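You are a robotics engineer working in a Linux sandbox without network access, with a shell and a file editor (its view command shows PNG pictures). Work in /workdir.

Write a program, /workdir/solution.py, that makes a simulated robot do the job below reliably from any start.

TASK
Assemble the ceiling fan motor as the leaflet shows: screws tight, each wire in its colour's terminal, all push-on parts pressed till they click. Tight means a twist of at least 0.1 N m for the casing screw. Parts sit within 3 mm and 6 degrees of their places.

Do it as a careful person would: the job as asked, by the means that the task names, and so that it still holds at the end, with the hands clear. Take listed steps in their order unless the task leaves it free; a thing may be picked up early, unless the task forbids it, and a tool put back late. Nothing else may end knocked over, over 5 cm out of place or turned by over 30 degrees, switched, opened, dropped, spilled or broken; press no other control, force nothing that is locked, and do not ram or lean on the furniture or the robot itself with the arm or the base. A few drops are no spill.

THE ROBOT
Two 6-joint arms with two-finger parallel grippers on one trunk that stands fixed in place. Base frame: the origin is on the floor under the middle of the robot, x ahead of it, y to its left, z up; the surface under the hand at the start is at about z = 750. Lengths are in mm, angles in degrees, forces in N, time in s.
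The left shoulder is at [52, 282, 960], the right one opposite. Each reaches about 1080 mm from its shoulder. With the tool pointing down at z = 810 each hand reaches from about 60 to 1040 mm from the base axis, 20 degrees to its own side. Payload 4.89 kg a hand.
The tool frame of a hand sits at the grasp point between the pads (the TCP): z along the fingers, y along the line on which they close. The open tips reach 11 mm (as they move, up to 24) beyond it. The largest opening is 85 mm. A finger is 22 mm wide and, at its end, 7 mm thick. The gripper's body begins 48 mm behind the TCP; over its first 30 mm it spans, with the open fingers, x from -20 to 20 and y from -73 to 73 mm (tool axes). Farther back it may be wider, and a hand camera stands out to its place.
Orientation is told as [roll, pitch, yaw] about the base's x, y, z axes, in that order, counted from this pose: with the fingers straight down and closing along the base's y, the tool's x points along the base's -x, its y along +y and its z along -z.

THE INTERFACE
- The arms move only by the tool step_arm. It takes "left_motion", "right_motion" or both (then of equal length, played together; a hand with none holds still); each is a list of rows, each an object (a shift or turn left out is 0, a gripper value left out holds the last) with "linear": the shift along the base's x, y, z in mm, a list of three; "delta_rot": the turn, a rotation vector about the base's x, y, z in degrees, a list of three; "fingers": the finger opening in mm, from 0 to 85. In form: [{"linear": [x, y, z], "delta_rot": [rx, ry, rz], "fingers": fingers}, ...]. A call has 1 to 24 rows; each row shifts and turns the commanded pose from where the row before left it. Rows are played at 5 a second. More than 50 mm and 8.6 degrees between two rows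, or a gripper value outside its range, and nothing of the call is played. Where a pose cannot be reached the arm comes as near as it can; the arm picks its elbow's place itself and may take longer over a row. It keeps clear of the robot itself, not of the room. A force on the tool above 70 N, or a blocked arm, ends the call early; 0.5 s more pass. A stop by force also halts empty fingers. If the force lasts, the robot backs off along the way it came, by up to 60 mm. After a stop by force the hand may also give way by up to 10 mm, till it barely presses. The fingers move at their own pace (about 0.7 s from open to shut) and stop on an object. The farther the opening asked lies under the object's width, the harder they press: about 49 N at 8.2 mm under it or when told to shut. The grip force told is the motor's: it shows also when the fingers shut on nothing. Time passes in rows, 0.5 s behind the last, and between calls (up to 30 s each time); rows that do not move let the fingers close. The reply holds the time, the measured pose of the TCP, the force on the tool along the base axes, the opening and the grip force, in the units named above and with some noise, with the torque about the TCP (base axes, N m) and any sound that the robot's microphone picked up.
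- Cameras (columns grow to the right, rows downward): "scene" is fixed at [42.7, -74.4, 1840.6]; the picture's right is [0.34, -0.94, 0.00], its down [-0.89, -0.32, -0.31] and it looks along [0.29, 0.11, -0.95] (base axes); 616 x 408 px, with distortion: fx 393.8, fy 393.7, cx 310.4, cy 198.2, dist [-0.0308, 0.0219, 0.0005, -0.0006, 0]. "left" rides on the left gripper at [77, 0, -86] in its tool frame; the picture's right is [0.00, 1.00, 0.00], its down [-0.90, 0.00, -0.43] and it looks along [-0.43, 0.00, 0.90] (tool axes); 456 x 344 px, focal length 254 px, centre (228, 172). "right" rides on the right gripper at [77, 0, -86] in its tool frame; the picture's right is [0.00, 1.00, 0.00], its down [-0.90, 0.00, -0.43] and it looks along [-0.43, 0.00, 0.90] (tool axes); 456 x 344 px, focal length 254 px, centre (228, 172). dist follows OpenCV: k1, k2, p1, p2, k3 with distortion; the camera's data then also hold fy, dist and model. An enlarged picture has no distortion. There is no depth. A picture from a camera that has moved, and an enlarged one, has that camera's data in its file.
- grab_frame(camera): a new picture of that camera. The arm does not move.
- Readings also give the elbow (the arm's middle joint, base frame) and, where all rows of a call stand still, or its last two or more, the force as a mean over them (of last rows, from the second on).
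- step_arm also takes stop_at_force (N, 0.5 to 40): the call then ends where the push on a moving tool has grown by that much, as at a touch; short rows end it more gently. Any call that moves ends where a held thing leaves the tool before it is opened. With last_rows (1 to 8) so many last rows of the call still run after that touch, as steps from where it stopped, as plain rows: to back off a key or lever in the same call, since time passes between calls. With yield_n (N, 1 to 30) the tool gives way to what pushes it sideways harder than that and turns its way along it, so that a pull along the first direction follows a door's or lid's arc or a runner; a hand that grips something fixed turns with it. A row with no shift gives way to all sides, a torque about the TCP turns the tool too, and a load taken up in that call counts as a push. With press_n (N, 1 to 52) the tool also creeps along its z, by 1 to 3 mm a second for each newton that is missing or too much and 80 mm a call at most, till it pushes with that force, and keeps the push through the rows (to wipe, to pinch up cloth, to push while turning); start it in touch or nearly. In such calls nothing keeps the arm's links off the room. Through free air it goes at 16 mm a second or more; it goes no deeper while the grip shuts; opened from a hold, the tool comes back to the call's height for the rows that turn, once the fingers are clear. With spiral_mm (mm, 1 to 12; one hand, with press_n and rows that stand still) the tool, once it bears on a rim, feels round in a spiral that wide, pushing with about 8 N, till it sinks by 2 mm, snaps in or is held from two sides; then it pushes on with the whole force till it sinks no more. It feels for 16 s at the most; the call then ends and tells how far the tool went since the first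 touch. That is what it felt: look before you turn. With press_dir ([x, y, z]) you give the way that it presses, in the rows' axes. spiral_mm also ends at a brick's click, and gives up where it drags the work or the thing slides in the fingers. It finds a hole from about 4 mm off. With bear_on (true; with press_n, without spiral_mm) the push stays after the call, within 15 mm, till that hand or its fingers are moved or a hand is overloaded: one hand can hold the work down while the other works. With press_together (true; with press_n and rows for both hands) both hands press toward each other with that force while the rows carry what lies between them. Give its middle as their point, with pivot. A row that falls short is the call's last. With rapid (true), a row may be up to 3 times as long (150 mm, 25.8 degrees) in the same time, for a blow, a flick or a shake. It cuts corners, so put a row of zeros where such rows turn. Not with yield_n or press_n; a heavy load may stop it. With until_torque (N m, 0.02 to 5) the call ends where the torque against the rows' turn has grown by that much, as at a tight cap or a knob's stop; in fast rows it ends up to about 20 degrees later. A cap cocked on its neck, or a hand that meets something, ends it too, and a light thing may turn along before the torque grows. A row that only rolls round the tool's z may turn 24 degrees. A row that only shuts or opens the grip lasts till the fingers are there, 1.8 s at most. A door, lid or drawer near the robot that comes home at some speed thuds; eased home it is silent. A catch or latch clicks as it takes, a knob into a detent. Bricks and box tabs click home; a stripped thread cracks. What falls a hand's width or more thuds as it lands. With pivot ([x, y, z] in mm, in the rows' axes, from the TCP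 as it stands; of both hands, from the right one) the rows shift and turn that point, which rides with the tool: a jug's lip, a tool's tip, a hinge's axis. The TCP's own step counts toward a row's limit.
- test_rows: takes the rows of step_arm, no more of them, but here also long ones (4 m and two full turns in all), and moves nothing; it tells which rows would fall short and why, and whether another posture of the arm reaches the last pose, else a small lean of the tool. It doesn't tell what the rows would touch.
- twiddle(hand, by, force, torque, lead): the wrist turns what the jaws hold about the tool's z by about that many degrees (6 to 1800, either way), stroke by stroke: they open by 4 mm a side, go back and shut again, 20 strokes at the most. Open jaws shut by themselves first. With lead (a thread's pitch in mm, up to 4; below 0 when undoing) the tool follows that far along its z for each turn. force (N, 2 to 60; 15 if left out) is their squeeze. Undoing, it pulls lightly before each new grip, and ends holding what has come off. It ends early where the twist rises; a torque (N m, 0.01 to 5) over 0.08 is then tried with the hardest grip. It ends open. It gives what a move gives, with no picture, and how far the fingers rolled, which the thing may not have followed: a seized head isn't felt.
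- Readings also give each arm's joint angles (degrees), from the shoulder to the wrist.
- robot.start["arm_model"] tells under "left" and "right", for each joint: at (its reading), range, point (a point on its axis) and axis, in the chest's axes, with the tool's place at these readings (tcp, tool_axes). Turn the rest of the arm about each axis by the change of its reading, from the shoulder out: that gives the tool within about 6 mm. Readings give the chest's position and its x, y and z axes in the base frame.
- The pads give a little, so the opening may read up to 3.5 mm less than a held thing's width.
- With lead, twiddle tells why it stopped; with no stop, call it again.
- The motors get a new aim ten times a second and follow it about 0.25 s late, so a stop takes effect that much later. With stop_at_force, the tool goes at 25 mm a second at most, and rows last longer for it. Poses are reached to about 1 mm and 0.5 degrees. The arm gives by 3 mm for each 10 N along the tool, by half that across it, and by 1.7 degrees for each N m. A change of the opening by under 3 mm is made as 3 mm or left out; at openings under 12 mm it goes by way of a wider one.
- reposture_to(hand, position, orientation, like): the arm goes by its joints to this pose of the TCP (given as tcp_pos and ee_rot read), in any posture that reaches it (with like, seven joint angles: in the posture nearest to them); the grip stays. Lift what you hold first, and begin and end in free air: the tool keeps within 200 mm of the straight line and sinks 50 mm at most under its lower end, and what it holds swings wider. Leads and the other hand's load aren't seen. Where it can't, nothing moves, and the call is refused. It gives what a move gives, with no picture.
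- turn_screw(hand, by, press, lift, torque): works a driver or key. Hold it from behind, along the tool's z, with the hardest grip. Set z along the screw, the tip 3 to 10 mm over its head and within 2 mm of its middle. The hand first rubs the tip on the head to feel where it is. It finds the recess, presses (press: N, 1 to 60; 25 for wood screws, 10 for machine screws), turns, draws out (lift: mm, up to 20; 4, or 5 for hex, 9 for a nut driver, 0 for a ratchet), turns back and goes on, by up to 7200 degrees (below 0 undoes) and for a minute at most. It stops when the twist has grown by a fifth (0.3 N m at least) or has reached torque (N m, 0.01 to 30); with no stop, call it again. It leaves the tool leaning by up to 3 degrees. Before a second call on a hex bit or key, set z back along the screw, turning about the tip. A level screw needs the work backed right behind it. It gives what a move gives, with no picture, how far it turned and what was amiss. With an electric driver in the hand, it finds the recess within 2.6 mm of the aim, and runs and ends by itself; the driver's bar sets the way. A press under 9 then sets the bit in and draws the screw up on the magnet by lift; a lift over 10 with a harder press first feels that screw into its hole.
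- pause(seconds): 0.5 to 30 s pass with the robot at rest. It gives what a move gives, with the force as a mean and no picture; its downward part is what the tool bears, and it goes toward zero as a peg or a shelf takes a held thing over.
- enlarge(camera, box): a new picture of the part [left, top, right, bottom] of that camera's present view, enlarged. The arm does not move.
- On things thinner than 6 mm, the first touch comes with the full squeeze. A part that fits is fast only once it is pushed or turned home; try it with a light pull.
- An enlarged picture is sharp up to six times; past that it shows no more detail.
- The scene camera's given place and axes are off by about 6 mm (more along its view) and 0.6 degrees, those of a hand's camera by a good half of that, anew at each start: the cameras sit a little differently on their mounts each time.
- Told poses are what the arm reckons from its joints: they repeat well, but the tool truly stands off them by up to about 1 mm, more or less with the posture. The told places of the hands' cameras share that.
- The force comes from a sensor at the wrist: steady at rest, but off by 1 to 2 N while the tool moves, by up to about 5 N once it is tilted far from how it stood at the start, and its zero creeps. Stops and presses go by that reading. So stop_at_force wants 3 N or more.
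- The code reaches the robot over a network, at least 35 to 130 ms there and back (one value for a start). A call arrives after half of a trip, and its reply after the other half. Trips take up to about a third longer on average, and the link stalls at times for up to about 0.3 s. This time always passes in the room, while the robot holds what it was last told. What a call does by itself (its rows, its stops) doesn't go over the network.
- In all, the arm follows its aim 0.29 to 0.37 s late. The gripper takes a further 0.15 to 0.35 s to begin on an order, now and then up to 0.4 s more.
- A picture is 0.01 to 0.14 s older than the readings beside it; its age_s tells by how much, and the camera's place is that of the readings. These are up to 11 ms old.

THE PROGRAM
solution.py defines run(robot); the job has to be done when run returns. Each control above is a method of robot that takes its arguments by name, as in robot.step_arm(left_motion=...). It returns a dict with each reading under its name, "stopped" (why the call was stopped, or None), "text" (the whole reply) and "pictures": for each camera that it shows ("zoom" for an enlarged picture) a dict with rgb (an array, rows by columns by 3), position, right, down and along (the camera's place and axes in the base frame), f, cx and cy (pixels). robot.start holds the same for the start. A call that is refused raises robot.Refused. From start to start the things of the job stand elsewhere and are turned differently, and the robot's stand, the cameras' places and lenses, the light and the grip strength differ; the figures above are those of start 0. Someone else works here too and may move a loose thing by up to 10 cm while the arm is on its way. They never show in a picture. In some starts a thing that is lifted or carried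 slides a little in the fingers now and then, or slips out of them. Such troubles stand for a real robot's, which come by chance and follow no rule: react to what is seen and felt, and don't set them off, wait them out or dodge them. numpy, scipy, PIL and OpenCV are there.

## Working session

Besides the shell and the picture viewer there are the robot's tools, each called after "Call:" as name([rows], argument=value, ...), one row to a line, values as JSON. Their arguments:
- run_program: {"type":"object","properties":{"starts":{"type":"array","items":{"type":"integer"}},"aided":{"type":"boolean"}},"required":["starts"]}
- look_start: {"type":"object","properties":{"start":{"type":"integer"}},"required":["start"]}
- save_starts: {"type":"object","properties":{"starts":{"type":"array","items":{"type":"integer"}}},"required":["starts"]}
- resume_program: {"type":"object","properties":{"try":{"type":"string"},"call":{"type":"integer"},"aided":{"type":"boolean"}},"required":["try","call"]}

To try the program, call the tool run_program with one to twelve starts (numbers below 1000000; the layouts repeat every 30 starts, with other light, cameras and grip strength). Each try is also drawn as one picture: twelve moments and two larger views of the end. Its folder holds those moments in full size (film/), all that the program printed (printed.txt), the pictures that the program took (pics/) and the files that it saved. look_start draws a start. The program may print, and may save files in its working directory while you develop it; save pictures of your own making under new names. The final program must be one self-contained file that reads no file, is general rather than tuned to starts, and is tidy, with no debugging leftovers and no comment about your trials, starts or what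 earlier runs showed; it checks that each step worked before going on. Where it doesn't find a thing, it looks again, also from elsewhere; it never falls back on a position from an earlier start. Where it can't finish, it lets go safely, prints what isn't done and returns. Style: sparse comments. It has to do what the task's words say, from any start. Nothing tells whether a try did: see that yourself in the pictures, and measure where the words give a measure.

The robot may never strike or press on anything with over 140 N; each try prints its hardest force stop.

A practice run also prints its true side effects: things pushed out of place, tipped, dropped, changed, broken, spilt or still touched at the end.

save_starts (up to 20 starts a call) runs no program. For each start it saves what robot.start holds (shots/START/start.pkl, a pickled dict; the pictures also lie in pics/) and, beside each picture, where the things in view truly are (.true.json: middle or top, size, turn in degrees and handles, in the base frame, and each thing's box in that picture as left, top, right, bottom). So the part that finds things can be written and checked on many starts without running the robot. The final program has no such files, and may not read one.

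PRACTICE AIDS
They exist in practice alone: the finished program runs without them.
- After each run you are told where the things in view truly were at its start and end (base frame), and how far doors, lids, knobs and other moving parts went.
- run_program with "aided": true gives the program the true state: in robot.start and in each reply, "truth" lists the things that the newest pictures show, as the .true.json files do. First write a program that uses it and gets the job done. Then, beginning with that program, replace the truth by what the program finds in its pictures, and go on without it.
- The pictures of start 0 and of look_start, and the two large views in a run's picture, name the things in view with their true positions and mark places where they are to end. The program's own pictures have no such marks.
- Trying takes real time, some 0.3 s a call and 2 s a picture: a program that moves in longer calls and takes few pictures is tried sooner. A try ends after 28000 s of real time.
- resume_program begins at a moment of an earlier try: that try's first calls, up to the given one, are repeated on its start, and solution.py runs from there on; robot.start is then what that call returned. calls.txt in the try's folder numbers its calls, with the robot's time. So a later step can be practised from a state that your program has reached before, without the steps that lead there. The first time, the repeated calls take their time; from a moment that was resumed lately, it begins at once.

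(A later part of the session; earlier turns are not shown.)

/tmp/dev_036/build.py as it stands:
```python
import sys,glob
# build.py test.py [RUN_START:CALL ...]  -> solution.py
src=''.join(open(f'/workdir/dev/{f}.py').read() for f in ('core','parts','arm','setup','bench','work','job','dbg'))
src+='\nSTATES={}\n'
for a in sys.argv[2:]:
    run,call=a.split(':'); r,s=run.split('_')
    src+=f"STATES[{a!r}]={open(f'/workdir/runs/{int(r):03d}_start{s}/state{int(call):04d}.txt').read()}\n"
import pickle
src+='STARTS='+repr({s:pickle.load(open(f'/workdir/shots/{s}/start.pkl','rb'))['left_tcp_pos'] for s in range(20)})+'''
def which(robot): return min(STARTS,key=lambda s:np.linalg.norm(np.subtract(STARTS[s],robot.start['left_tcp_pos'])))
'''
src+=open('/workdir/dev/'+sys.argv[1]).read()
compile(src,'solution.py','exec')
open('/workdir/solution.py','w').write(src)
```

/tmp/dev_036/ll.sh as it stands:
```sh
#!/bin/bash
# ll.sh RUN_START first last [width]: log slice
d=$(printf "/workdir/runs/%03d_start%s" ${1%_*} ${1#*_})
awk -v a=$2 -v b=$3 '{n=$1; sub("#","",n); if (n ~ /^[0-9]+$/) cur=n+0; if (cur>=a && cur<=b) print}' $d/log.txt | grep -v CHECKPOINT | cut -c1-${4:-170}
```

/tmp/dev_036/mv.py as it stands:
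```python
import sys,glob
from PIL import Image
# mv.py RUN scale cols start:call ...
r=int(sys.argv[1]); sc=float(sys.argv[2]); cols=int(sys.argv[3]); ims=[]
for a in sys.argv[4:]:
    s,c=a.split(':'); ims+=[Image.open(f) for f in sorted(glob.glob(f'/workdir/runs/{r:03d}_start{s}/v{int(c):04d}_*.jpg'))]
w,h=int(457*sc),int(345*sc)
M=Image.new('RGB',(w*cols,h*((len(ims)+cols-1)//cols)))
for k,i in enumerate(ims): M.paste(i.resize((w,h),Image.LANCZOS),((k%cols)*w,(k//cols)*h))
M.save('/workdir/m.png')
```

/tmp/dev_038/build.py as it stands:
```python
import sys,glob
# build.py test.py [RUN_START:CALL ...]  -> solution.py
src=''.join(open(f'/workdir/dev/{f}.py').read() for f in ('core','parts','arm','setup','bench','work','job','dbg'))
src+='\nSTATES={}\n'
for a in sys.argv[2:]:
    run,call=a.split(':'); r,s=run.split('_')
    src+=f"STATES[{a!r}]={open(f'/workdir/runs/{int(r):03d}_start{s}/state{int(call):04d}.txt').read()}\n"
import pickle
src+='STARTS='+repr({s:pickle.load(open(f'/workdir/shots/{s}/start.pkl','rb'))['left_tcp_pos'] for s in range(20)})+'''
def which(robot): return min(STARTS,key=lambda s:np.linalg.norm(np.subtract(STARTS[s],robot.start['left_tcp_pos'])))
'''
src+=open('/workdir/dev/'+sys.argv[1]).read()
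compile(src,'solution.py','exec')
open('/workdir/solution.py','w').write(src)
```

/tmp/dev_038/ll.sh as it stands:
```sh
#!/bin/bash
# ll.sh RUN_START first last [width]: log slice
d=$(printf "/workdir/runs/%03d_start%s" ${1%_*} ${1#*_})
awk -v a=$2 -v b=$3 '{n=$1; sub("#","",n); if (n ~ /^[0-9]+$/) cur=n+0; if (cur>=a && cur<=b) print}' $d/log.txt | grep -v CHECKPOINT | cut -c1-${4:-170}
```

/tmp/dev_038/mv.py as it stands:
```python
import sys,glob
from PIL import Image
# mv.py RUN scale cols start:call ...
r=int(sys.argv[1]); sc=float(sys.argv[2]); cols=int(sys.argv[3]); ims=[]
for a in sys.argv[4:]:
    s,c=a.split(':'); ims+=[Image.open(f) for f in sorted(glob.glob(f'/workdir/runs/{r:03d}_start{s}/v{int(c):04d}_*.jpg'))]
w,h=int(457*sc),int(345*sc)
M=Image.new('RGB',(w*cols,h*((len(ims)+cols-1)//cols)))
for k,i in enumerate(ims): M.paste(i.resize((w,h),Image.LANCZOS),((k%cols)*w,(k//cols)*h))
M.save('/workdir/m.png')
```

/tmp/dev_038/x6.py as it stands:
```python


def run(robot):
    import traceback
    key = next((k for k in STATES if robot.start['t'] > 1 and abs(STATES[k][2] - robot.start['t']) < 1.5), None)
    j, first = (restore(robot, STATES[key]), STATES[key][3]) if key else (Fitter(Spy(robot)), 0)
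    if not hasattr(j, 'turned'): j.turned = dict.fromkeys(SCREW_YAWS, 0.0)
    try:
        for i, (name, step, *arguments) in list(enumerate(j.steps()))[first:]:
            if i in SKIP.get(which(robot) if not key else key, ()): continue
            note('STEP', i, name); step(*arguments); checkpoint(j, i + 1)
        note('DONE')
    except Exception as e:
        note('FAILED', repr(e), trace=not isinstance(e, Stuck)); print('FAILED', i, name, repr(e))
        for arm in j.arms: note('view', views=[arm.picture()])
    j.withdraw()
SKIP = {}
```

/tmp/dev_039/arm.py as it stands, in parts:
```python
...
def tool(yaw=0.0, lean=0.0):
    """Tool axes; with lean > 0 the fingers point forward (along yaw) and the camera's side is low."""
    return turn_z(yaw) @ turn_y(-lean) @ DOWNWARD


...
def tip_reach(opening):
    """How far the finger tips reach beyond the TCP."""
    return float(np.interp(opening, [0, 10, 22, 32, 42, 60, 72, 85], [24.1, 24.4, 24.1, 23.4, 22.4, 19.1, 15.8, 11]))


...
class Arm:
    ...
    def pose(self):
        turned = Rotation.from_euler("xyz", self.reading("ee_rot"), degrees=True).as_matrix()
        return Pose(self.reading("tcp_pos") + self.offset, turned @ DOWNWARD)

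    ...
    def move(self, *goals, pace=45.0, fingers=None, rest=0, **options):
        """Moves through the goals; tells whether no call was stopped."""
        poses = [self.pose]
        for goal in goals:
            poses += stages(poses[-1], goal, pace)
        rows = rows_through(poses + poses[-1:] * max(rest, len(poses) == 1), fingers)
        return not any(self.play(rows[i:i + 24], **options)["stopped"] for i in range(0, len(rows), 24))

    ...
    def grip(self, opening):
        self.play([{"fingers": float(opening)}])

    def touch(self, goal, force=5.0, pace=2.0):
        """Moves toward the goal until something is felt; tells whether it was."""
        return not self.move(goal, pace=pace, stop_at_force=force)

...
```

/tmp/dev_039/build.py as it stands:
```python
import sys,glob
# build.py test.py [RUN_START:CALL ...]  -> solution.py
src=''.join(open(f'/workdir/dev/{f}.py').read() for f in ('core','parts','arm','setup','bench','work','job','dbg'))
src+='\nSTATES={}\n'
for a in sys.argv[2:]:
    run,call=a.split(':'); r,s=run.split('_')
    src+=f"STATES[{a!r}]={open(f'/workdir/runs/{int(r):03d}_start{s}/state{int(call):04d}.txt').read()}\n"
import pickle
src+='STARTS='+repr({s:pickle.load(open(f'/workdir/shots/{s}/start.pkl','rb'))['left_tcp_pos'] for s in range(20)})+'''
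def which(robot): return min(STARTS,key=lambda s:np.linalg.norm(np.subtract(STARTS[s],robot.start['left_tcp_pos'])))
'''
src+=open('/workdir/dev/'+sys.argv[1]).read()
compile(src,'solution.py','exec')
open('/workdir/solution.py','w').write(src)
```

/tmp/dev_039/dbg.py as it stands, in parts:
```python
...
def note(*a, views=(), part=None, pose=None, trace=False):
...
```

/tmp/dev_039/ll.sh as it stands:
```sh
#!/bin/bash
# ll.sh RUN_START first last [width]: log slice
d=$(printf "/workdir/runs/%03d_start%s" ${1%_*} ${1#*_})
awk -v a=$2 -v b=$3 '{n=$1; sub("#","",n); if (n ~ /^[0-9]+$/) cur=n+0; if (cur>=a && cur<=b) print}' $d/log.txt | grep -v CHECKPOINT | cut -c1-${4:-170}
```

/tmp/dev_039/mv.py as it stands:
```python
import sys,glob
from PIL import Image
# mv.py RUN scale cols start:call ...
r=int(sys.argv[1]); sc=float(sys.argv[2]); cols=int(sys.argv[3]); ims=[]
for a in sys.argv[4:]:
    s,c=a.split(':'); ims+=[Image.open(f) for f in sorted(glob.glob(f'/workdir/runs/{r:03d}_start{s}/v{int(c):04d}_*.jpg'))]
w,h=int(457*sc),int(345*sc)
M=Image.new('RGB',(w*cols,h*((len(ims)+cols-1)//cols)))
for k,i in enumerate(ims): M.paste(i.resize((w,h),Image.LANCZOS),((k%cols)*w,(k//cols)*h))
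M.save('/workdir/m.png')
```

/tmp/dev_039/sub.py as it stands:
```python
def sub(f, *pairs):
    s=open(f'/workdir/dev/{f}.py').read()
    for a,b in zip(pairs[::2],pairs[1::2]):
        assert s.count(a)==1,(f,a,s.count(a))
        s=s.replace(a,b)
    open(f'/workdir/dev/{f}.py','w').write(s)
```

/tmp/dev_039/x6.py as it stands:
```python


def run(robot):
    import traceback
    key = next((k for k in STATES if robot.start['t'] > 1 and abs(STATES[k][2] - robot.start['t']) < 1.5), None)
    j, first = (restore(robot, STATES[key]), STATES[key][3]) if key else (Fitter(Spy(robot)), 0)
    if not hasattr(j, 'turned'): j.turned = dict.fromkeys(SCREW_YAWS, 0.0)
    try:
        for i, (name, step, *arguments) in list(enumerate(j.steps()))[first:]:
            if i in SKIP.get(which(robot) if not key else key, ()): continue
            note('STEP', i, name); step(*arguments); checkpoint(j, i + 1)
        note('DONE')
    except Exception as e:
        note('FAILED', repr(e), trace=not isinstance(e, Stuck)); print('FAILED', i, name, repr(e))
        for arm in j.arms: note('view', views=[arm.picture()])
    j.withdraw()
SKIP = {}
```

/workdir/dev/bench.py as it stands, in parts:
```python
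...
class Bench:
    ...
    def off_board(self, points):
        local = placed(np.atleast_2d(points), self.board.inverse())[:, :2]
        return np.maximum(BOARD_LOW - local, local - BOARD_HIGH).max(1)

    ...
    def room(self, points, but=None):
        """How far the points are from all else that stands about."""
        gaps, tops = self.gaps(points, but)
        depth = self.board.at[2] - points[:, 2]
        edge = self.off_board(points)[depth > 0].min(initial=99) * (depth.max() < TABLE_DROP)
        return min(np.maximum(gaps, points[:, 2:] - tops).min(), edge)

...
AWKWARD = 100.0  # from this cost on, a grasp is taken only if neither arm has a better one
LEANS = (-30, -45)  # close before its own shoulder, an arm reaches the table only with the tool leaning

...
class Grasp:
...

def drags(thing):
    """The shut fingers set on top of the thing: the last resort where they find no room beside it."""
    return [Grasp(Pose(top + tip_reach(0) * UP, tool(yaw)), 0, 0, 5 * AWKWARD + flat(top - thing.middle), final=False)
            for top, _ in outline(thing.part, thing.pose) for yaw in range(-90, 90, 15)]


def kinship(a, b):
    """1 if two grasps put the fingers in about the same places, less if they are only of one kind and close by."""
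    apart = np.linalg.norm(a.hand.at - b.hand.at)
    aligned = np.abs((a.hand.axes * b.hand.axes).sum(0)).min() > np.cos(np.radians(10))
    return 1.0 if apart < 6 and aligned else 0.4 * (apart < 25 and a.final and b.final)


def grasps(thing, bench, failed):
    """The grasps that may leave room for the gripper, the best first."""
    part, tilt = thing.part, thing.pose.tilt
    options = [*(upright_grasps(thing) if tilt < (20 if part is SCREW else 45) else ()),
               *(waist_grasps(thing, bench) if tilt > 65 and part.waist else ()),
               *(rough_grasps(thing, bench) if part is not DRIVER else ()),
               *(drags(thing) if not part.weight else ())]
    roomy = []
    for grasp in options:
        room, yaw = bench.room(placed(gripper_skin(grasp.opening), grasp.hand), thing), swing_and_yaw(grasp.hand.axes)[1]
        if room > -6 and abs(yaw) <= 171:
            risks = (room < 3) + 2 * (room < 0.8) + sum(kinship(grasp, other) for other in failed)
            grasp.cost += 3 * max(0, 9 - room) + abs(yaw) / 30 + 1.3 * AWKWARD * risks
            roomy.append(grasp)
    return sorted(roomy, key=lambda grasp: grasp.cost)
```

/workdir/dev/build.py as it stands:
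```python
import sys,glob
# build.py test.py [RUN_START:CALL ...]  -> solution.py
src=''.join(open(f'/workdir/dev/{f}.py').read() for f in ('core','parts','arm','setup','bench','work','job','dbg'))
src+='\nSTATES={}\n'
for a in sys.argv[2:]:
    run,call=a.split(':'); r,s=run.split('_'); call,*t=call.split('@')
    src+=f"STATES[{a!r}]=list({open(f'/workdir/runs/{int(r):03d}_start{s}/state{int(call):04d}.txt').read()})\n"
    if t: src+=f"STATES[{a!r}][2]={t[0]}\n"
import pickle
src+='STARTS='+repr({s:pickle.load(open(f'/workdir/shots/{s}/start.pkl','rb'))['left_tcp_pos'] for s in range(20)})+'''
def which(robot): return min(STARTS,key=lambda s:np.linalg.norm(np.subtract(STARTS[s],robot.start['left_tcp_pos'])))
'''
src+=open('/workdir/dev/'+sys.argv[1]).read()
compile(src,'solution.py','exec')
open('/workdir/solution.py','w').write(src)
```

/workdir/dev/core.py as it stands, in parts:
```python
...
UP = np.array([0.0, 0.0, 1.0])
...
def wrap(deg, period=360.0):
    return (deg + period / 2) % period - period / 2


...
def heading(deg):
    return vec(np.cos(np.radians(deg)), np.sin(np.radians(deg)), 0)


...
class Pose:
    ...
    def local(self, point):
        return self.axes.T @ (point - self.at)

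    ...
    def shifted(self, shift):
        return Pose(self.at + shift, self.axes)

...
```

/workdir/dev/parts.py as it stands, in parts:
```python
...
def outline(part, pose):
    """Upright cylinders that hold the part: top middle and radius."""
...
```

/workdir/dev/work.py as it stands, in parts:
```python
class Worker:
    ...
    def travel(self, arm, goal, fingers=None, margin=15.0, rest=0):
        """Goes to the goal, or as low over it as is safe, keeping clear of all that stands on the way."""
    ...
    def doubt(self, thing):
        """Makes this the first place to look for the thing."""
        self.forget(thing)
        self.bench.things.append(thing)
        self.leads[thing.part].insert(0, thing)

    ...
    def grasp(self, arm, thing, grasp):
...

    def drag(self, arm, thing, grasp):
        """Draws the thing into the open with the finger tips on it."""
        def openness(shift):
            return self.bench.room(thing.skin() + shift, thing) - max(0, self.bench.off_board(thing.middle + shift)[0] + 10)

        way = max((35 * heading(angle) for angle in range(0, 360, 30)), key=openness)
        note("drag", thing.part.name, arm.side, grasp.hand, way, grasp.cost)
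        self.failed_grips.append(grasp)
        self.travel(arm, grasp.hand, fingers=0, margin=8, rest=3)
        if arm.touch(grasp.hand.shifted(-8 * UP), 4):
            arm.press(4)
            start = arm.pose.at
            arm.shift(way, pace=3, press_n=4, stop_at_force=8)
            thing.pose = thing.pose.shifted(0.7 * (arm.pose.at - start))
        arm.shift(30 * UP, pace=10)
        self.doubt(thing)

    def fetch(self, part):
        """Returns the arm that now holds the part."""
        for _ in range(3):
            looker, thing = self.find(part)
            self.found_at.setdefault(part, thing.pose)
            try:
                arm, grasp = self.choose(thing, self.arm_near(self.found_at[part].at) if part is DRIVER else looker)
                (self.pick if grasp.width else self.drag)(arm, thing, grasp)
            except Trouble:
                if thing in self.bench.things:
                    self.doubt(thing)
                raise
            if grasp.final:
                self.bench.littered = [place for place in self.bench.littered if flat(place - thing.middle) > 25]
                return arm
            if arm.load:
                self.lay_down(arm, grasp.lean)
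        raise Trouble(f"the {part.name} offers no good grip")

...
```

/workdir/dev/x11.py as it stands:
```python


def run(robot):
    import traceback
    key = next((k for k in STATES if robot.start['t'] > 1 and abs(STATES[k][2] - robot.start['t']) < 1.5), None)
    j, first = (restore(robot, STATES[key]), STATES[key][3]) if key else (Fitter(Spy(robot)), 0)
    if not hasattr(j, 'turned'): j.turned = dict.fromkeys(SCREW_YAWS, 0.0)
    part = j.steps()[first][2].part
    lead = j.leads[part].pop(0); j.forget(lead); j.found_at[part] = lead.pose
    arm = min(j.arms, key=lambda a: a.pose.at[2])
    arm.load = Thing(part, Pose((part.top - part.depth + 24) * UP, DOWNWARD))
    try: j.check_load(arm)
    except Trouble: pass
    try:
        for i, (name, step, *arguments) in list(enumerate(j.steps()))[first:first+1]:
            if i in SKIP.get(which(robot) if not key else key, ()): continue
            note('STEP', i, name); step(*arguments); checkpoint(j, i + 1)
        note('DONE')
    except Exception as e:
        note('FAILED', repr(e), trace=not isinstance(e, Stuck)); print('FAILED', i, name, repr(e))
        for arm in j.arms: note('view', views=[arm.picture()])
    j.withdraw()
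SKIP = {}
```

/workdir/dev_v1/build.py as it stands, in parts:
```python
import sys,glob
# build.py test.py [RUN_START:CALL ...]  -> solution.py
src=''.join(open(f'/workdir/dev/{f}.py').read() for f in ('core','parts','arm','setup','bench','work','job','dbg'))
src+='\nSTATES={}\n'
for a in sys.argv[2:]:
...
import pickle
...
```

Call:
resume_program(try="039_start158", call=931, aided=true)

```text
start 158: the program crashed; ended at 1387 s after 0 calls; force stops 0; side effects: none; picture: runs/042_start158/film.png
truly, at the start (base frame, mm): fan rotor middle [524.0, -205.0, 773.0], turned -90.0 degrees; wound stator middle [354.0, -195.0, 828.0], turned -70.0 degrees; brass spacer middle [264.0, 369.0, 770.0], turned -60.0 degrees; upper fan casing middle [489.0, 285.0, 784.0], turned -65.0 degrees; stop collar middle [314.0, 160.0, 775.0], turned -90.0 degrees; red-sealed bearing middle [314.0, 355.0, 775.0], turned -90.0 degrees; blue-sealed bearing middle [314.0, 285.0, 775.0], turned -90.0 degrees; casing screw middle [233.0, -80.0, 754.0], turned 175.0 degrees; casing screw middle [237.0, 209.0, 754.0], turned 142.0 degrees; casing screw middle [236.0, -226.0, 754.0], turned 162.0 degrees; nylon terminal holder middle [303.0, -58.0, 771.0], turned -78.0 degrees; running capacitor middle [344.0, -306.0, 775.0], turned -106.0 degrees; red wire tail middle [474.0, -320.0, 798.0], turned -90.0 degrees; blue wire tail middle [384.0, -320.0, 798.0], turned -90.0 degrees; black wire tail middle [429.0, -320.0, 798.0], turned -90.0 degrees; rubber shaft cap middle [600.0, -360.0, 770.0], turned 8.0 degrees
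truly, at the end (base frame, mm): fan rotor middle [464.0, 10.0, 785.0], turned -67.0 degrees; wound stator middle [464.0, 10.0, 827.0], turned -70.0 degrees; upper fan casing middle [465.0, 10.0, 811.0], turned -90.0 degrees; stop collar middle [465.0, 10.0, 841.0], turned -90.0 degrees; red-sealed bearing middle [321.0, 332.0, 777.0], turned -159.0 degrees; blue-sealed bearing middle [465.0, 10.0, 831.0], turned 2.0 degrees; casing screw middle [421.0, -65.0, 796.0], turned -32.0 degrees; casing screw middle [420.0, 86.0, 796.0], turned 40.0 degrees; casing screw middle [551.0, 10.0, 796.0], turned -106.0 degrees; nylon terminal holder middle [353.0, -37.0, 780.0], turned -80.0 degrees; running capacitor middle [344.0, -306.0, 775.0], turned -106.0 degrees; rubber shaft cap middle [600.0, -360.0, 770.0], turned 8.0 degrees; lower fan casing middle [464.0, 10.0, 777.0], turned -90.0 degrees; fan job board middle [444.0, 10.0, 763.0], turned -90.0 degrees; fan leaflet middle [785.0, -38.0, 883.0], turned -79.0 degrees
Traceback (most recent call last):
  File "solution.py", line 2151, in run
    part = j.steps()[first][2].part
           ^^^^^^^^^^^^^^^^^^^^^^^^
AttributeError: 'function' object has no attribute 'part'
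```

```bash
cd /workdir && grep -E "^#|truth wound" runs/041_start167/log.txt | cut -c1-130 | head -34; grep -E "^#|truth nylon" runs/042_start158/log.txt | cut -c1-130 | head -30
```

```text
#198 t0 STEP 3 stator
#203 t319 measure red bearing <413.5,10.1,777.8 t0.0 b0 y0.1> <415.1,9.7,775.1 t0.8 b21 y0.1> 0.23
#209 t324 measure red bearing <413.5,10.1,777.8 t0.0 b0 y0.1> <418.9,9.9,772.0 t0.9 b-84 y0.1> 0.22
#215 t331 measure red bearing <413.5,10.1,777.8 t0.0 b0 y0.1> <416.5,11.7,784.7 t1.1 b-37 y0.1> 0.24
#221 t343 inspect stator left <417.2,13.3,798.4 t10.0 b19 y32.0> 0.45
   truth wound stator [425,15,833] z[757,909] tilt 13 yaw -54
#221 t343 inspect stator left <417.0,13.2,797.2 t12.5 b17 y1.5> 0.53
   truth wound stator [425,15,833] z[757,909] tilt 13 yaw -54
#222 t343 pick stator left <433.0,18.1,872.4 t167.5 b-163 y109.0> 16 30 4.02
#234 t398 TROUBLE Miss('the red bearing is not where it should be')
#240 t404 measure red bearing <413.5,10.1,777.8 t0.0 b0 y0.1> <413.3,12.2,777.3 t0.7 b-70 y0.1> 0.97
#246 t416 inspect stator right <514.8,-209.0,784.9 t0.2 b-134 y0.0> 0.77
   truth wound stator [515,-209,822] z[762,883] tilt 0 yaw 21
#247 t416 pick stator right <514.6,-209.2,862.0 t180.0 b0 y180.0> 16 30 0.00
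#258 t435 in hand stator <-0.5,-0.1,76.7 t179.7 b-46 y-91.1> <-0.6,0.1,76.2 t179.6 b18 y36.3> 0.76
   truth wound stator [413,13,894] z[833,955] tilt 0 yaw 21
#262 t446 insert -0.55 [413.2,11.9,868.3]
#262 t446 let go -0.55 0
#269 t453 measure stator <413.3,12.2,792.1 t0.0 b0 y0.1> <413.3,12.5,792.0 t0.3 b-161 y0.1> 0.74
   truth wound stator [413,12,829] z[768,889] tilt 0 yaw 21
#269 t453 DONE
```

```bash
cd /workdir && sed -i 's/^    part = j.steps/    first += 2 * (first > 10)\n    part = j.steps/' dev/x11.py && python3 dev/build.py x11.py 39_158:905@1387 39_167:198@315 39_160:924@1428 39_152:121@222 39_169:121@221
```

```text
(no output)
```

Call:
resume_program(try="039_start158", call=931, aided=true)

```text
start 158: the program ran to its end; ended at 1758 s after 218 calls; force stops 0; side effects: none; picture: runs/043_start158/film.png
truly, at the start (base frame, mm): fan rotor middle [524.0, -205.0, 773.0], turned -90.0 degrees; wound stator middle [354.0, -195.0, 828.0], turned -70.0 degrees; brass spacer middle [264.0, 369.0, 770.0], turned -60.0 degrees; upper fan casing middle [489.0, 285.0, 784.0], turned -65.0 degrees; stop collar middle [314.0, 160.0, 775.0], turned -90.0 degrees; red-sealed bearing middle [314.0, 355.0, 775.0], turned -90.0 degrees; blue-sealed bearing middle [314.0, 285.0, 775.0], turned -90.0 degrees; casing screw middle [233.0, -80.0, 754.0], turned 175.0 degrees; casing screw middle [237.0, 209.0, 754.0], turned 142.0 degrees; casing screw middle [236.0, -226.0, 754.0], turned 162.0 degrees; nylon terminal holder middle [303.0, -58.0, 771.0], turned -78.0 degrees; running capacitor middle [344.0, -306.0, 775.0], turned -106.0 degrees; red wire tail middle [474.0, -320.0, 798.0], turned -90.0 degrees; blue wire tail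 middle [384.0, -320.0, 798.0], turned -90.0 degrees; black wire tail middle [429.0, -320.0, 798.0], turned -90.0 degrees; rubber shaft cap middle [600.0, -360.0, 770.0], turned 8.0 degrees
truly, at the end (base frame, mm): wound stator middle [466.0, 11.0, 828.0], turned -70.0 degrees; upper fan casing middle [466.0, 11.0, 811.0], turned -90.0 degrees; stop collar middle [466.0, 11.0, 841.0], turned -90.0 degrees; red-sealed bearing middle [321.0, 332.0, 777.0], turned -159.0 degrees; blue-sealed bearing middle [466.0, 11.0, 831.0], turned 2.0 degrees; casing screw middle [551.0, 10.0, 796.0], turned -106.0 degrees; nylon terminal holder middle [466.0, 18.0, 856.0], turned -90.0 degrees; running capacitor middle [344.0, -306.0, 775.0], turned -106.0 degrees; red wire tail middle [474.0, -320.0, 798.0], turned -90.0 degrees; blue wire tail middle [384.0, -320.0, 798.0], turned -90.0 degrees; black wire tail middle [429.0, -320.0, 798.0], turned -90.0 degrees; rubber shaft cap middle [600.0, -360.0, 770.0], turned 8.0 degrees
```

Call:
resume_program(try="039_start160", call=950, aided=true)

```text
start 160: the program ran to its end; ended at 1612 s after 102 calls; force stops 0; side effects: none; picture: runs/044_start160/film.png
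truly, at the start (base frame, mm): fan rotor middle [474.0, -255.0, 773.0], turned -90.0 degrees; wound stator middle [304.0, -245.0, 828.0], turned -70.0 degrees; brass spacer middle [278.0, 377.0, 770.0], turned 4.0 degrees; upper fan casing middle [441.0, 293.0, 784.0], turned -159.0 degrees; stop collar middle [264.0, 110.0, 775.0], turned -90.0 degrees; red-sealed bearing middle [264.0, 305.0, 775.0], turned -90.0 degrees; blue-sealed bearing middle [264.0, 235.0, 775.0], turned -90.0 degrees; nylon terminal holder middle [253.0, -108.0, 771.0], turned -78.0 degrees; running capacitor middle [232.0, -390.0, 775.0], turned -56.0 degrees; red wire tail middle [424.0, -370.0, 798.0], turned -90.0 degrees; blue wire tail middle [334.0, -370.0, 798.0], turned -90.0 degrees; rubber shaft cap middle [552.0, -403.0, 770.0], turned 45.0 degrees; fan leaflet middle [723.0, -46.0, 883.0], turned -98.0 degrees; red screwdriver middle [379.0, -445.0, 777.0], turned -180.0 degrees; lower fan casing middle [414.0, -40.0, 777.0], turned -90.0 degrees; fan job board middle [394.0, -40.0, 763.0], turned -90.0 degrees
truly, at the end (base frame, mm): wound stator middle [414.0, -40.0, 829.0], turned -41.0 degrees; upper fan casing middle [414.0, -40.0, 811.0], turned -90.0 degrees; stop collar middle [414.0, -40.0, 841.0], turned -90.0 degrees; blue-sealed bearing middle [414.0, -40.0, 831.0], turned -90.0 degrees; casing screw middle [371.0, 35.0, 796.0], turned 26.0 degrees; casing screw middle [501.0, -40.0, 796.0], turned -96.0 degrees; nylon terminal holder middle [253.0, -108.0, 771.0], turned -78.0 degrees; running capacitor middle [232.0, -390.0, 775.0], turned -56.0 degrees; blue wire tail middle [334.0, -370.0, 798.0], turned -90.0 degrees; rubber shaft cap middle [552.0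, -403.0, 770.0], turned 45.0 degrees
```

```bash
cd /workdir && grep -E "^#|truth nylon" runs/043_start158/log.txt | cut -c1-130 | head -30; grep -E "^#|truth stop" runs/044_start160/log.txt | cut -c1-150 | head -50
```

```text
#905 t0 STEP 16 terminal holder
#911 t1394 measure shaft <464.1,10.3,888.7 t0.0 b-0 y-0.2> <464.3,10.2,888.7 t0.7 b-36 y-0.2> 0.75
#916 t1399 inspect terminal holder right <354.5,-45.3,787.2 t12.4 b-81 y9.8> 0.71
   truth nylon terminal holder [353,-37,780] z[762,798] tilt 12 yaw -80
#917 t1399 pick terminal holder right <354.9,-47.7,798.0 t167.6 b99 y-81.4> 23.50 31.50 482.14
#924 t1413 TROUBLE Trouble('a finger met something beside the terminal holder')
#930 t1420 measure shaft <464.3,10.2,888.7 t0.0 b-0 y-0.2> <464.4,10.4,888.1 t1.1 b-4 y-0.2> 0.74
#935 t1424 inspect terminal holder right <354.4,-45.3,787.4 t12.4 b-81 y9.7> 0.68
   truth nylon terminal holder [353,-37,780] z[762,798] tilt 12 yaw -80
#936 t1424 drag terminal holder right <354.4,-45.3,811.5 t180.0 b0 y-165.0> [-35.0,0.0,0.0] 502.43
#947 t1440 inspect terminal holder right <351.8,-44.9,786.7 t12.2 b-80 y12.7> 0.62
   truth nylon terminal holder [350,-37,780] z[762,798] tilt 12 yaw -77
#948 t1440 drag terminal holder right <351.8,-44.9,810.8 t180.0 b0 y180.0> [-35.0,0.0,0.0] 501.90
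#959 t1458 inspect terminal holder right <353.6,-47.8,783.5 t8.8 b-78 y11.6> 0.54
   truth nylon terminal holder [351,-40,780] z[762,797] tilt 12 yaw -78
#959 t1458 inspect terminal holder right <352.6,-47.8,786.5 t11.6 b-81 y11.9> 0.54
   truth nylon terminal holder [351,-40,780] z[762,797] tilt 12 yaw -78
#963 t1474 spot terminal holder (([-111.0,-57.0] 0.61) ([-100.0,-115.0] 0.29))
#968 t1480 inspect terminal holder right <353.5,-47.7,783.1 t8.2 b-69 y11.3> 0.53
   truth nylon terminal holder [351,-40,780] z[762,797] tilt 12 yaw -78
#968 t1480 inspect terminal holder right <352.5,-47.9,786.9 t12.0 b-80 y12.0> 0.60
   truth nylon terminal holder [351,-40,780] z[762,797] tilt 12 yaw -78
#969 t1480 drag terminal holder right <352.5,-47.9,811.0 t180.0 b0 y165.0> [-35.0,0.0,0.0] 502.37
#974 t1506 TROUBLE Trouble('the terminal holder offers no good grip')
#980 t1512 measure shaft <464.4,10.4,888.7 t0.0 b-0 y-0.2> <464.6,10.3,888.0 t0.8 b3 y-0.2> 0.83
#985 t1516 inspect terminal holder right <351.8,-48.0,786.0 t10.7 b-74 y11.9> 0.58
   truth nylon terminal holder [349,-40,780] z[762,797] tilt 12 yaw -77
#986 t1516 drag terminal holder right <351.8,-48.0,810.1 t180.0 b0 y150.0> [-35.0,0.0,0.0] 502.67
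#997 t1536 inspect terminal holder right <351.5,-48.5,786.2 t11.0 b-80 y12.0> 0.59
   truth nylon terminal holder [350,-40,780] z[762,797] tilt 11 yaw -78
#924 t0 STEP 15 stop collar
#930 t1433 measure shaft <414.3,-40.1,888.7 t0.0 b-0 y-0.1> <414.4,-40.1,888.8 t0.6 b7 y-0.1> 0.80
#935 t1438 inspect stop collar left <398.1,-14.4,776.5 t0.4 b144 y-0.0> 0.04
   truth stop collar [370,3,824] z[819,829] tilt 0 yaw -90
#935 t1438 inspect stop collar left <407.0,-31.5,798.3 t81.4 b-42 y8.3> 0.39
   truth stop collar [370,3,824] z[819,829] tilt 0 yaw -90
#939 t1453 spot stop collar ()
#945 t1464 inspect stop collar right <551.5,-403.4,777.2 t3.5 b4 y0.0> 0.17
   truth stop collar [370,3,824] z[819,829] tilt 0 yaw -90
#945 t1464 inspect stop collar right <552.6,-402.6,765.9 t14.2 b176 y0.1> 0.28
   truth stop collar [370,3,824] z[819,829] tilt 0 yaw -90
#953 t1494 inspect stop collar left <222.2,-376.5,769.9 t1.1 b157 y0.0> 0.15
   truth stop collar [370,3,824] z[819,829] tilt 0 yaw -90
#972 t1514 spot stop collar ()
#990 t1531 spot stop collar (([138.0,-365.0] 0.63) ([-161.0,-73.0] 0.61))
#992 t1534 motor (([375.0,8.0,782.0] 0.71) ([372.0,6.0,805.0] 0.78) ([371.0,3.0,828.0] 0.91))
#997 t1540 inspect stop collar right <551.5,-402.3,777.4 t3.4 b9 y0.0> 0.17
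   truth stop collar [370,3,824] z[819,829] tilt 0 yaw -90
#997 t1540 inspect stop collar right <552.7,-402.6,765.8 t11.8 b156 y-13.0> 0.27
   truth stop collar [370,3,824] z[819,829] tilt 0 yaw -90
#1001 t1556 spot stop collar (([194.0,-195.0] 0.21))
#1008 t1568 inspect stop collar left <370.5,-0.1,761.9 t0.5 b-104 y0.0> 0.18
   truth stop collar [370,3,824] z[819,829] tilt 0 yaw -90
#1008 t1568 inspect stop collar left <370.3,2.7,829.3 t1.1 b-27 y2.1> 0.76
   truth stop collar [370,3,824] z[819,829] tilt 0 yaw -90
#1009 t1568 pick stop collar left <370.5,2.5,845.2 t180.0 b0 y180.0> 25.50 39.50 148.72
#1019 t1595 in hand stop collar <0.0,0.4,16.5 t179.0 b-163 y36.3> <0.3,0.0,16.3 t179.2 b-174 y13.3> 0.91
   truth stop collar [415,-41,905] z[900,911] tilt 1 yaw -90
#1023 t1606 insert 0.52 [414.4,-40.0,862.7]
#1023 t1606 let go 0.52 0
#1024 t1607 DONE
```

```bash
cd /workdir && dev/ll.sh 43_158 936 943 170; dev/ll.sh 43_158 948 954 170;  grep -E "^#" runs/043_start158/log.txt | grep -E "drag|pick|TROU" | cut -c1-130 | tail -14; python3 dev/mv.py 43 1 2 158:947
```

```text
#936 t1424 drag terminal holder right <354.4,-45.3,811.5 t180.0 b0 y-165.0> [-35.0,0.0,0.0] 502.43
  937 R6  f=0 p[354.8,-45.4,813.9] r[-0.4,0.3,15.1] F[0.2,0.8,0.8] op0.0 g39 
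  938 R6 stop_at_force=4 p[354.7,-45.5,812.2] r[0.0,0.0,15.0] F[-0.2,0.4,1.8] op0.0 g40 TOUCH
  939 R4 press_n=4 p[354.7,-45.4,812.0] r[0.0,0.0,15.1] F[-0.3,0.5,3.7] op0.0 g39 
  940 R12 press_n=4 stop_at_force=8 p[319.9,-44.8,808.2] r[-0.1,0.0,15.1] F[1.2,1.5,1.0] op0.0 g39 
  941 R3  p[320.5,-45.7,838.2] r[0.0,0.0,15.1] F[0.0,0.9,0.9] op0.0 g39 
  943 R1  p[319.5,-45.7,850.0] r[0.0,0.0,15.1] F[-0.3,0.8,1.2] op0.0 g40 
#948 t1440 drag terminal holder right <351.8,-44.9,810.8 t180.0 b0 y180.0> [-35.0,0.0,0.0] 501.90
  949 R6  f=0 p[352.6,-44.4,812.8] r[-0.1,0.0,-0.3] F[-0.4,1.1,2.1] op0.0 g30 
  950 R5 stop_at_force=4 p[352.4,-44.3,812.7] r[-0.1,0.0,-0.3] F[-0.6,0.8,2.2] op0.0 g29 TOUCH
  951 R4 press_n=4 p[352.3,-44.3,812.6] r[-0.1,0.0,-0.3] F[-1.0,0.3,3.6] op0.0 g29 
  952 R12 press_n=4 stop_at_force=8 p[318.0,-44.8,807.9] r[-0.1,-0.1,-0.3] F[0.5,1.0,1.0] op0.0 g29 
  953 R3  p[317.5,-44.2,837.7] r[-0.1,-0.1,-0.3] F[0.3,0.7,0.2] op0.0 g30 
#948 t1440 drag terminal holder right <351.8,-44.9,810.8 t180.0 b0 y180.0> [-35.0,0.0,0.0] 501.90
#969 t1480 drag terminal holder right <352.5,-47.9,811.0 t180.0 b0 y165.0> [-35.0,0.0,0.0] 502.37
#974 t1506 TROUBLE Trouble('the terminal holder offers no good grip')
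#986 t1516 drag terminal holder right <351.8,-48.0,810.1 t180.0 b0 y150.0> [-35.0,0.0,0.0] 502.67
#998 t1536 drag terminal holder right <351.5,-48.5,810.3 t180.0 b0 y-150.0> [-35.0,0.0,0.0] 502.72
#1010 t1554 drag terminal holder right <351.8,-48.7,810.4 t180.0 b0 y135.0> [-35.0,0.0,0.0] 503.30
#1015 t1568 TROUBLE Trouble('the terminal holder offers no good grip')
#1027 t1580 drag terminal holder right <351.4,-48.9,810.4 t180.0 b0 y-135.0> [-35.0,0.0,0.0] 503.31
#1039 t1598 drag terminal holder right <351.8,-49.0,810.0 t180.0 b0 y120.0> [-35.0,0.0,0.0] 503.65
#1051 t1620 drag terminal holder right <352.1,-49.3,810.8 t180.0 b0 y-120.0> [-35.0,0.0,0.0] 503.78
#1056 t1644 TROUBLE Trouble('the terminal holder offers no good grip')
#1068 t1656 drag terminal holder right <353.0,-50.2,810.6 t180.0 b0 y105.0> [-35.0,0.0,0.0] 504.28
#1080 t1677 drag terminal holder right <353.6,-50.7,810.5 t180.0 b0 y180.0> [-35.0,0.0,0.0] 501.76
#1101 t1716 pick terminal holder right <344.8,-47.6,790.3 t180.0 b0 y104.8> 23.50 31.50 211.45
```

View /workdir/m.png

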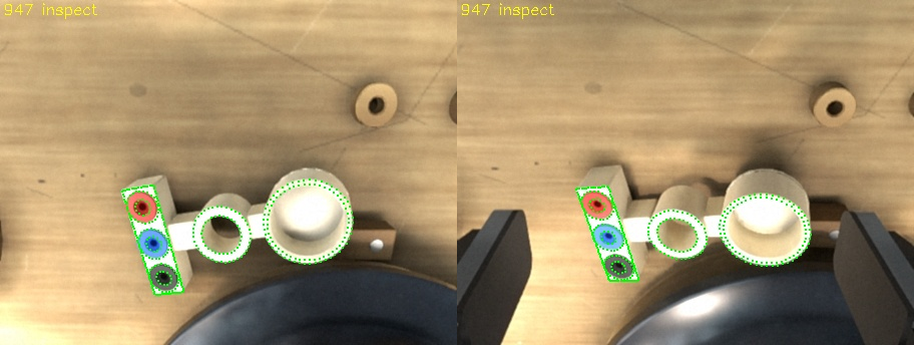

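```bash
cd /workdir && cat > /tmp/e.py <<'E'
exec(open('dev/sub.py').read())
s=open('dev/work.py').read()
a=s.index('    def drag(self'); b=s.index('    def fetch(')
sub('work',s[a:b],'''    def nudge(self, arm, thing, grasp):
        way = grasp.hand.axes[:, 1] * np.sign(grasp.hand.local(thing.middle)[1])
        note("nudge", thing.part.name, arm.side, grasp.hand, way, grasp.cost)
        self.failed_grips.append(grasp)
        self.travel(arm, grasp.hand, fingers=0, margin=8, rest=3)
        if not arm.touch(grasp.hand, 4):
            arm.touch(grasp.hand.shifted(NUDGE * way), 6)
            thing.pose = thing.pose.shifted(0.7 * (arm.pose.at - grasp.hand.at))
        arm.move(arm.pose.shifted(-3 * way), arm.pose.shifted(40 * UP - 3 * way), pace=10)
        self.doubt(thing)

''','self.drag)','self.nudge)')
s=open('dev/bench.py').read()
a=s.index('def drags('); b=s.index('def kinship(')
sub('bench',s[a:b],'''def nudges(thing, bench):
    """The shut fingers set beside the thing to push it into the open: the last resort where it offers no grip."""
    pieces = outline(thing.part, thing.pose)
    for angle in range(0, 360, 15):
        way = heading(angle)
        top, radius = min(pieces, key=lambda piece: piece[0] @ way - piece[1])
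        tip = top - min(1.3 * radius, 9) * UP - (radius + 12) * way
        ends = np.array([at + NUDGE * way - min(size, 9) * UP for at, size in pieces])
        cost = 5 * AWKWARD - 2 * min(bench.room(ends, thing) - 30, 0) + 10 * max(0, bench.off_board(ends).min() - 10)
        yield Grasp(Pose(tip + tip_reach(0) * UP, tool(wrap(angle + 90, 180))), 0, 0, cost, final=False)


''','*(drags(thing) if','*(nudges(thing, bench) if','LEANS = (-30, -45)','NUDGE = 30.0\nLEANS = (-30, -45)')
E
python3 /tmp/e.py;  python3 dev/build.py x11.py 39_158:905@1387 39_152:121@222 39_169:121@221
```

```text
(no output)
```

Call:
resume_program(try="039_start158", call=931, aided=true)

```text
start 158: the program ran to its end; ended at 1481 s after 62 calls; force stops 0; side effects: none; picture: runs/045_start158/film.png
truly, at the start (base frame, mm): fan rotor middle [524.0, -205.0, 773.0], turned -90.0 degrees; wound stator middle [354.0, -195.0, 828.0], turned -70.0 degrees; brass spacer middle [264.0, 369.0, 770.0], turned -60.0 degrees; upper fan casing middle [489.0, 285.0, 784.0], turned -65.0 degrees; stop collar middle [314.0, 160.0, 775.0], turned -90.0 degrees; red-sealed bearing middle [314.0, 355.0, 775.0], turned -90.0 degrees; blue-sealed bearing middle [314.0, 285.0, 775.0], turned -90.0 degrees; casing screw middle [233.0, -80.0, 754.0], turned 175.0 degrees; casing screw middle [237.0, 209.0, 754.0], turned 142.0 degrees; casing screw middle [236.0, -226.0, 754.0], turned 162.0 degrees; nylon terminal holder middle [303.0, -58.0, 771.0], turned -78.0 degrees; running capacitor middle [344.0, -306.0, 775.0], turned -106.0 degrees; red wire tail middle [474.0, -320.0, 798.0], turned -90.0 degrees; blue wire tail middle [384.0, -320.0, 798.0], turned -90.0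 degrees; black wire tail middle [429.0, -320.0, 798.0], turned -90.0 degrees; rubber shaft cap middle [600.0, -360.0, 770.0], turned 8.0 degrees
truly, at the end (base frame, mm): wound stator middle [465.0, 11.0, 828.0], turned -70.0 degrees; upper fan casing middle [465.0, 11.0, 811.0], turned -90.0 degrees; stop collar middle [465.0, 11.0, 841.0], turned -90.0 degrees; red-sealed bearing middle [321.0, 332.0, 777.0], turned -159.0 degrees; blue-sealed bearing middle [465.0, 11.0, 831.0], turned 2.0 degrees; casing screw middle [551.0, 10.0, 796.0], turned -106.0 degrees; nylon terminal holder middle [465.0, 18.0, 856.0], turned -90.0 degrees; running capacitor middle [344.0, -306.0, 775.0], turned -106.0 degrees; red wire tail middle [474.0, -320.0, 798.0], turned -90.0 degrees; blue wire tail middle [384.0, -320.0, 798.0], turned -90.0 degrees; black wire tail middle [429.0, -320.0, 798.0], turned -90.0 degrees; rubber shaft cap middle [600.0, -360.0, 770.0], turned 8.0 degrees
```

Call:
resume_program(try="039_start152", call=146, aided=true)

```text
start 152: the program ran to its end; ended at 279 s after 36 calls; force stops 0; side effects: none; picture: runs/046_start152/film.png
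truly, at the start (base frame, mm): fan rotor middle [524.0, -205.0, 773.0], turned -90.0 degrees; wound stator middle [354.0, -195.0, 828.0], turned -70.0 degrees; brass spacer middle [260.0, 155.0, 770.0], turned 28.0 degrees; upper fan casing middle [489.0, 285.0, 784.0], turned -65.0 degrees; stop collar middle [314.0, 160.0, 775.0], turned -90.0 degrees; red-sealed bearing middle [314.0, 355.0, 775.0], turned -90.0 degrees; blue-sealed bearing middle [314.0, 285.0, 775.0], turned -90.0 degrees; casing screw middle [266.0, 248.0, 766.0], turned -11.0 degrees; casing screw middle [278.0, 350.0, 766.0], turned 27.0 degrees; casing screw middle [341.0, 103.0, 766.0], turned 93.0 degrees; nylon terminal holder middle [308.0, -25.0, 771.0], turned -1.0 degrees; running capacitor middle [264.0, -301.0, 775.0], turned -100.0 degrees; red wire tail middle [474.0, -320.0, 798.0], turned -90.0 degrees; blue wire tail middle [384.0, -320.0, 798.0], turned -90.0 degrees; black wire tail middle [429.0, -320.0, 798.0], turned -90.0 degrees; rubber shaft cap middle [618.0, -374.0, 770.0], turned -145.0 degrees
truly, at the end (base frame, mm): fan rotor middle [464.0, 10.0, 785.0], turned -58.0 degrees; wound stator middle [354.0, -195.0, 828.0], turned -70.0 degrees; brass spacer middle [260.0, 155.0, 770.0], turned 28.0 degrees; upper fan casing middle [489.0, 285.0, 784.0], turned -65.0 degrees; stop collar middle [314.0, 160.0, 775.0], turned -90.0 degrees; red-sealed bearing middle [464.0, 10.0, 772.0], turned -105.0 degrees; blue-sealed bearing middle [314.0, 285.0, 775.0], turned -90.0 degrees; casing screw middle [266.0, 248.0, 766.0], turned -11.0 degrees; casing screw middle [278.0, 350.0, 766.0], turned 27.0 degrees; casing screw middle [341.0, 103.0, 766.0], turned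 93.0 degrees; nylon terminal holder middle [308.0, -25.0, 771.0], turned -1.0 degrees; running capacitor middle [264.0, -301.0, 775.0], turned -100.0 degrees; red wire tail middle [474.0, -320.0, 798.0], turned -90.0 degrees; blue wire tail middle [384.0, -320.0, 798.0], turned -90.0 degrees; black wire tail middle [429.0, -320.0, 798.0], turned -90.0 degrees; rubber shaft cap middle [618.0, -374.0, 770.0], turned -145.0 degrees
```

Call:
resume_program(try="039_start169", call=146, aided=true)

```text
start 169: the program ran to its end; ended at 470 s after 187 calls; force stops 0; side effects: none; picture: runs/047_start169/film.png
truly, at the start (base frame, mm): fan rotor middle [581.0, -180.0, 773.0], turned -179.0 degrees; wound stator middle [404.0, -195.0, 828.0], turned -70.0 degrees; brass spacer middle [316.0, 219.0, 770.0], turned -65.0 degrees; upper fan casing middle [539.0, 285.0, 784.0], turned -65.0 degrees; stop collar middle [364.0, 160.0, 775.0], turned -90.0 degrees; red-sealed bearing middle [364.0, 355.0, 775.0], turned -90.0 degrees; blue-sealed bearing middle [364.0, 285.0, 775.0], turned -90.0 degrees; running capacitor middle [343.0, -333.0, 775.0], turned -130.0 degrees; red wire tail middle [524.0, -320.0, 798.0], turned -90.0 degrees; blue wire tail middle [434.0, -320.0, 798.0], turned -90.0 degrees; black wire tail middle [479.0, -320.0, 798.0], turned -90.0 degrees; rubber shaft cap middle [666.0, -334.0, 770.0], turned -92.0 degrees; fan leaflet middle [814.0, 112.0, 883.0], turned -95.0 degrees; red screwdriver middle [479.0, -395.0, 777.0], turned -180.0 degrees; lower fan casing middle [514.0, 10.0, 777.0], turned -90.0 degrees; fan job board middle [494.0, 10.0, 763.0], turned -90.0 degrees
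truly, at the end (base frame, mm): fan rotor middle [513.0, 9.0, 785.0], turned -141.0 degrees; wound stator middle [404.0, -195.0, 828.0], turned -70.0 degrees; brass spacer middle [316.0, 219.0, 770.0], turned -65.0 degrees; upper fan casing middle [539.0, 285.0, 784.0], turned -65.0 degrees; stop collar middle [364.0, 160.0, 775.0], turned -90.0 degrees; red-sealed bearing middle [514.0, 10.0, 772.0], turned -90.0 degrees; blue-sealed bearing middle [364.0, 285.0, 775.0], turned -90.0 degrees; nylon terminal holder middle [304.0, -39.0, 770.0], turned -95.0 degrees; running capacitor middle [343.0, -333.0, 775.0], turned -130.0 degrees; red wire tail middle [524.0, -320.0, 798.0], turned -90.0 degrees; blue wire tail middle [434.0, -320.0, 798.0], turned -90.0 degrees; black wire tail middle [479.0, -320.0, 798.0], turned -90.0 degrees; rubber shaft cap middle [666.0, -334.0, 770.0], turned -92.0 degrees
```

```bash
cd /workdir && grep -hE "^#" runs/045_start158/log.txt runs/046_start152/log.txt runs/047_start169/log.txt | cut -c1-130 | head -70
```

```text
#905 t0 STEP 16 terminal holder
#911 t1394 measure shaft <464.1,10.3,888.7 t0.0 b-0 y-0.2> <464.3,10.3,888.2 t0.6 b-52 y-0.2> 0.74
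#916 t1399 inspect terminal holder right <354.5,-45.2,787.3 t12.4 b-80 y9.7> 0.71
#917 t1399 pick terminal holder right <354.9,-47.5,798.1 t167.6 b100 y-79.6> 23.50 31.50 482.15
#923 t1411 TROUBLE Trouble('a finger met something beside the terminal holder')
#929 t1418 measure shaft <464.3,10.3,888.7 t0.0 b-0 y-0.2> <464.4,10.2,888.2 t0.4 b-13 y-0.2> 0.82
#934 t1422 inspect terminal holder right <354.7,-45.6,786.6 t12.3 b-83 y9.7> 0.63
#935 t1422 nudge terminal holder right <341.5,15.2,809.0 t180.0 b0 y-165.0> [0.3,-1.0,-0.0] 525.83
#945 t1439 inspect terminal holder right <355.8,-60.2,779.7 t0.6 b-125 y5.8> 0.64
#946 t1439 pick terminal holder right <355.8,-60.3,790.7 t180.0 b0 y95.8> 23.50 31.50 479.42
#957 t1459 in hand terminal holder <0.3,-0.1,11.0 t179.2 b-138 y174.0> <0.4,-0.0,11.1 t179.1 b-147 y154.8> 0.73
#960 t1469 insert 9.93 [464.5,10.0,875.3]
#964 t1475 let go -0.67 1
#965 t1476 DONE
#121 t0 STEP 2 rotor
#127 t228 measure red bearing <463.8,9.7,777.5 t0.0 b-0 y-0.0> <464.1,9.8,777.6 t0.3 b70 y-0.0> 0.97
#133 t233 inspect rotor right <493.9,-104.4,792.9 t3.6 b-107 y-0.0> 0.39
#133 t233 inspect rotor right <497.3,-107.7,803.7 t16.1 b-74 y7.9> 0.80
#134 t233 pick rotor right <514.9,-173.6,792.7 t163.9 b106 y-163.7> 12.40 26.40 1.11
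#145 t258 in hand rotor <-0.9,68.2,8.8 t179.6 b-125 y102.5> <-0.4,67.9,9.9 t179.8 b-23 y-53.8> 0.92
#148 t265 insert 0.20 [497.7,-49.2,805.2]
#148 t265 let go 0.20 0
#155 t273 measure rotor <464.1,9.8,795.2 t0.0 b-0 y-0.0> <463.9,9.7,794.9 t0.7 b173 y-0.0> 0.85
#155 t273 DONE
#121 t0 STEP 2 rotor
#127 t227 measure red bearing <463.8,9.7,777.5 t0.0 b-0 y-0.0> <461.0,7.2,775.7 t0.2 b-77 y-0.0> 0.10
#133 t232 measure red bearing <463.8,9.7,777.5 t0.0 b-0 y-0.0> <461.2,10.1,787.1 t0.6 b160 y-0.0> 0.09
#139 t239 measure red bearing <463.8,9.7,777.5 t0.0 b-0 y-0.0> <461.7,11.9,790.2 t0.5 b-35 y-0.0> 0.09
#145 t245 inspect rotor right <540.4,-43.0,825.6 t14.3 b-7 y-1.6> 0.17
#145 t245 inspect rotor right <533.4,-44.2,815.1 t0.4 b110 y-0.4> 0.63
#149 t256 spot rotor (([63.0,-50.0] 0.73) ([273.0,54.0] 0.28))
#154 t261 inspect rotor right <525.5,-42.3,807.8 t2.3 b103 y0.0> 0.29
#154 t261 inspect rotor right <533.4,-44.3,815.0 t0.5 b116 y2.1> 0.76
#155 t261 pick rotor right <533.4,-112.8,823.3 t180.0 b0 y180.0> 12.40 26.40 0.00
#167 t290 TROUBLE Miss('the red bearing is not where it should be')
#173 t297 measure red bearing <463.8,9.7,777.5 t0.0 b-0 y-0.0> <460.5,8.1,772.9 t0.8 b-173 y-0.0> 0.07
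#179 t303 measure red bearing <463.8,9.7,777.5 t0.0 b-0 y-0.0> <460.2,8.1,779.8 t0.4 b168 y-0.0> 0.07
#185 t310 measure red bearing <463.8,9.7,777.5 t0.0 b-0 y-0.0> <459.9,11.1,775.5 t0.4 b-19 y-0.0> 0.06
#191 t316 inspect rotor right <542.9,-212.4,784.3 t0.5 b103 y0.0> 0.85
#192 t316 pick rotor right <542.9,-281.0,792.6 t180.0 b0 y180.0> 12.40 26.40 0.00
#203 t334 TROUBLE Miss('the red bearing is not where it should be')
#209 t341 measure red bearing <463.8,9.7,777.5 t0.0 b-0 y-0.0> <459.7,7.8,775.4 t0.7 b-170 y-0.0> 0.06
#215 t347 measure red bearing <463.8,9.7,777.5 t0.0 b-0 y-0.0> <462.2,14.1,780.0 t0.2 b-118 y-0.0> 0.06
#221 t354 measure red bearing <463.8,9.7,777.5 t0.0 b-0 y-0.0> <459.8,10.8,774.3 t0.6 b180 y-0.0> 0.06
#227 t360 inspect rotor right <543.0,-212.3,784.3 t0.6 b117 y-0.0> 0.87
#228 t360 pick rotor right <543.0,-280.8,792.6 t180.0 b0 y180.0> 12.40 26.40 0.00
#240 t379 TROUBLE Miss('the red bearing is not where it should be')
#244 t383 board [52.5,-3.0,0.0] 0.84
#249 t388 measure red bearing <516.3,6.7,777.5 t0.0 b-0 y-0.0> <512.7,9.2,777.5 t1.0 b-140 y-0.0> 0.91
#255 t394 inspect rotor right <551.0,-213.4,783.2 t0.8 b-74 y0.0> 0.12
#255 t394 inspect rotor right <551.1,-211.5,783.2 t15.8 b10 y-9.1> 0.27
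#259 t405 spot rotor (([26.0,-221.0] 0.97) ([220.0,59.0] 0.22))
#264 t410 inspect rotor right <542.1,-212.9,784.0 t0.8 b118 y0.0> 0.84
#265 t410 pick rotor right <542.0,-144.2,792.4 t180.0 b0 y180.0> 12.40 26.40 0.00
#274 t424 TROUBLE Trouble('the rotor slipped out')
#280 t430 measure red bearing <516.3,6.7,777.5 t0.0 b-0 y-0.0> <512.5,9.2,777.8 t0.7 b-127 y-0.0> 0.65
#286 t436 inspect rotor right <541.1,-213.6,784.1 t0.6 b105 y-0.0> 0.85
#287 t436 pick rotor right <558.8,-279.8,792.4 t180.0 b0 y-165.0> 12.40 26.40 0.50
#296 t450 in hand rotor <0.3,68.4,7.6 t179.3 b113 y-147.8> <0.5,67.3,8.2 t179.3 b99 y-176.2> 0.72
#299 t458 insert 0.67 [546.6,-48.9,802.6]
#299 t458 let go 0.67 0
#306 t465 measure rotor <512.5,9.2,795.2 t0.0 b-0 y-0.0> <512.1,8.1,795.9 t1.0 b126 y-0.0> 0.72
#306 t465 DONE
```

```bash
cd /workdir && python3 dev/build.py x6.py && cp -r dev /tmp/dev_048 && df -h /workdir | tail -1
```

```text
/dev/vda        252G  6.1G   76G   8% /
```

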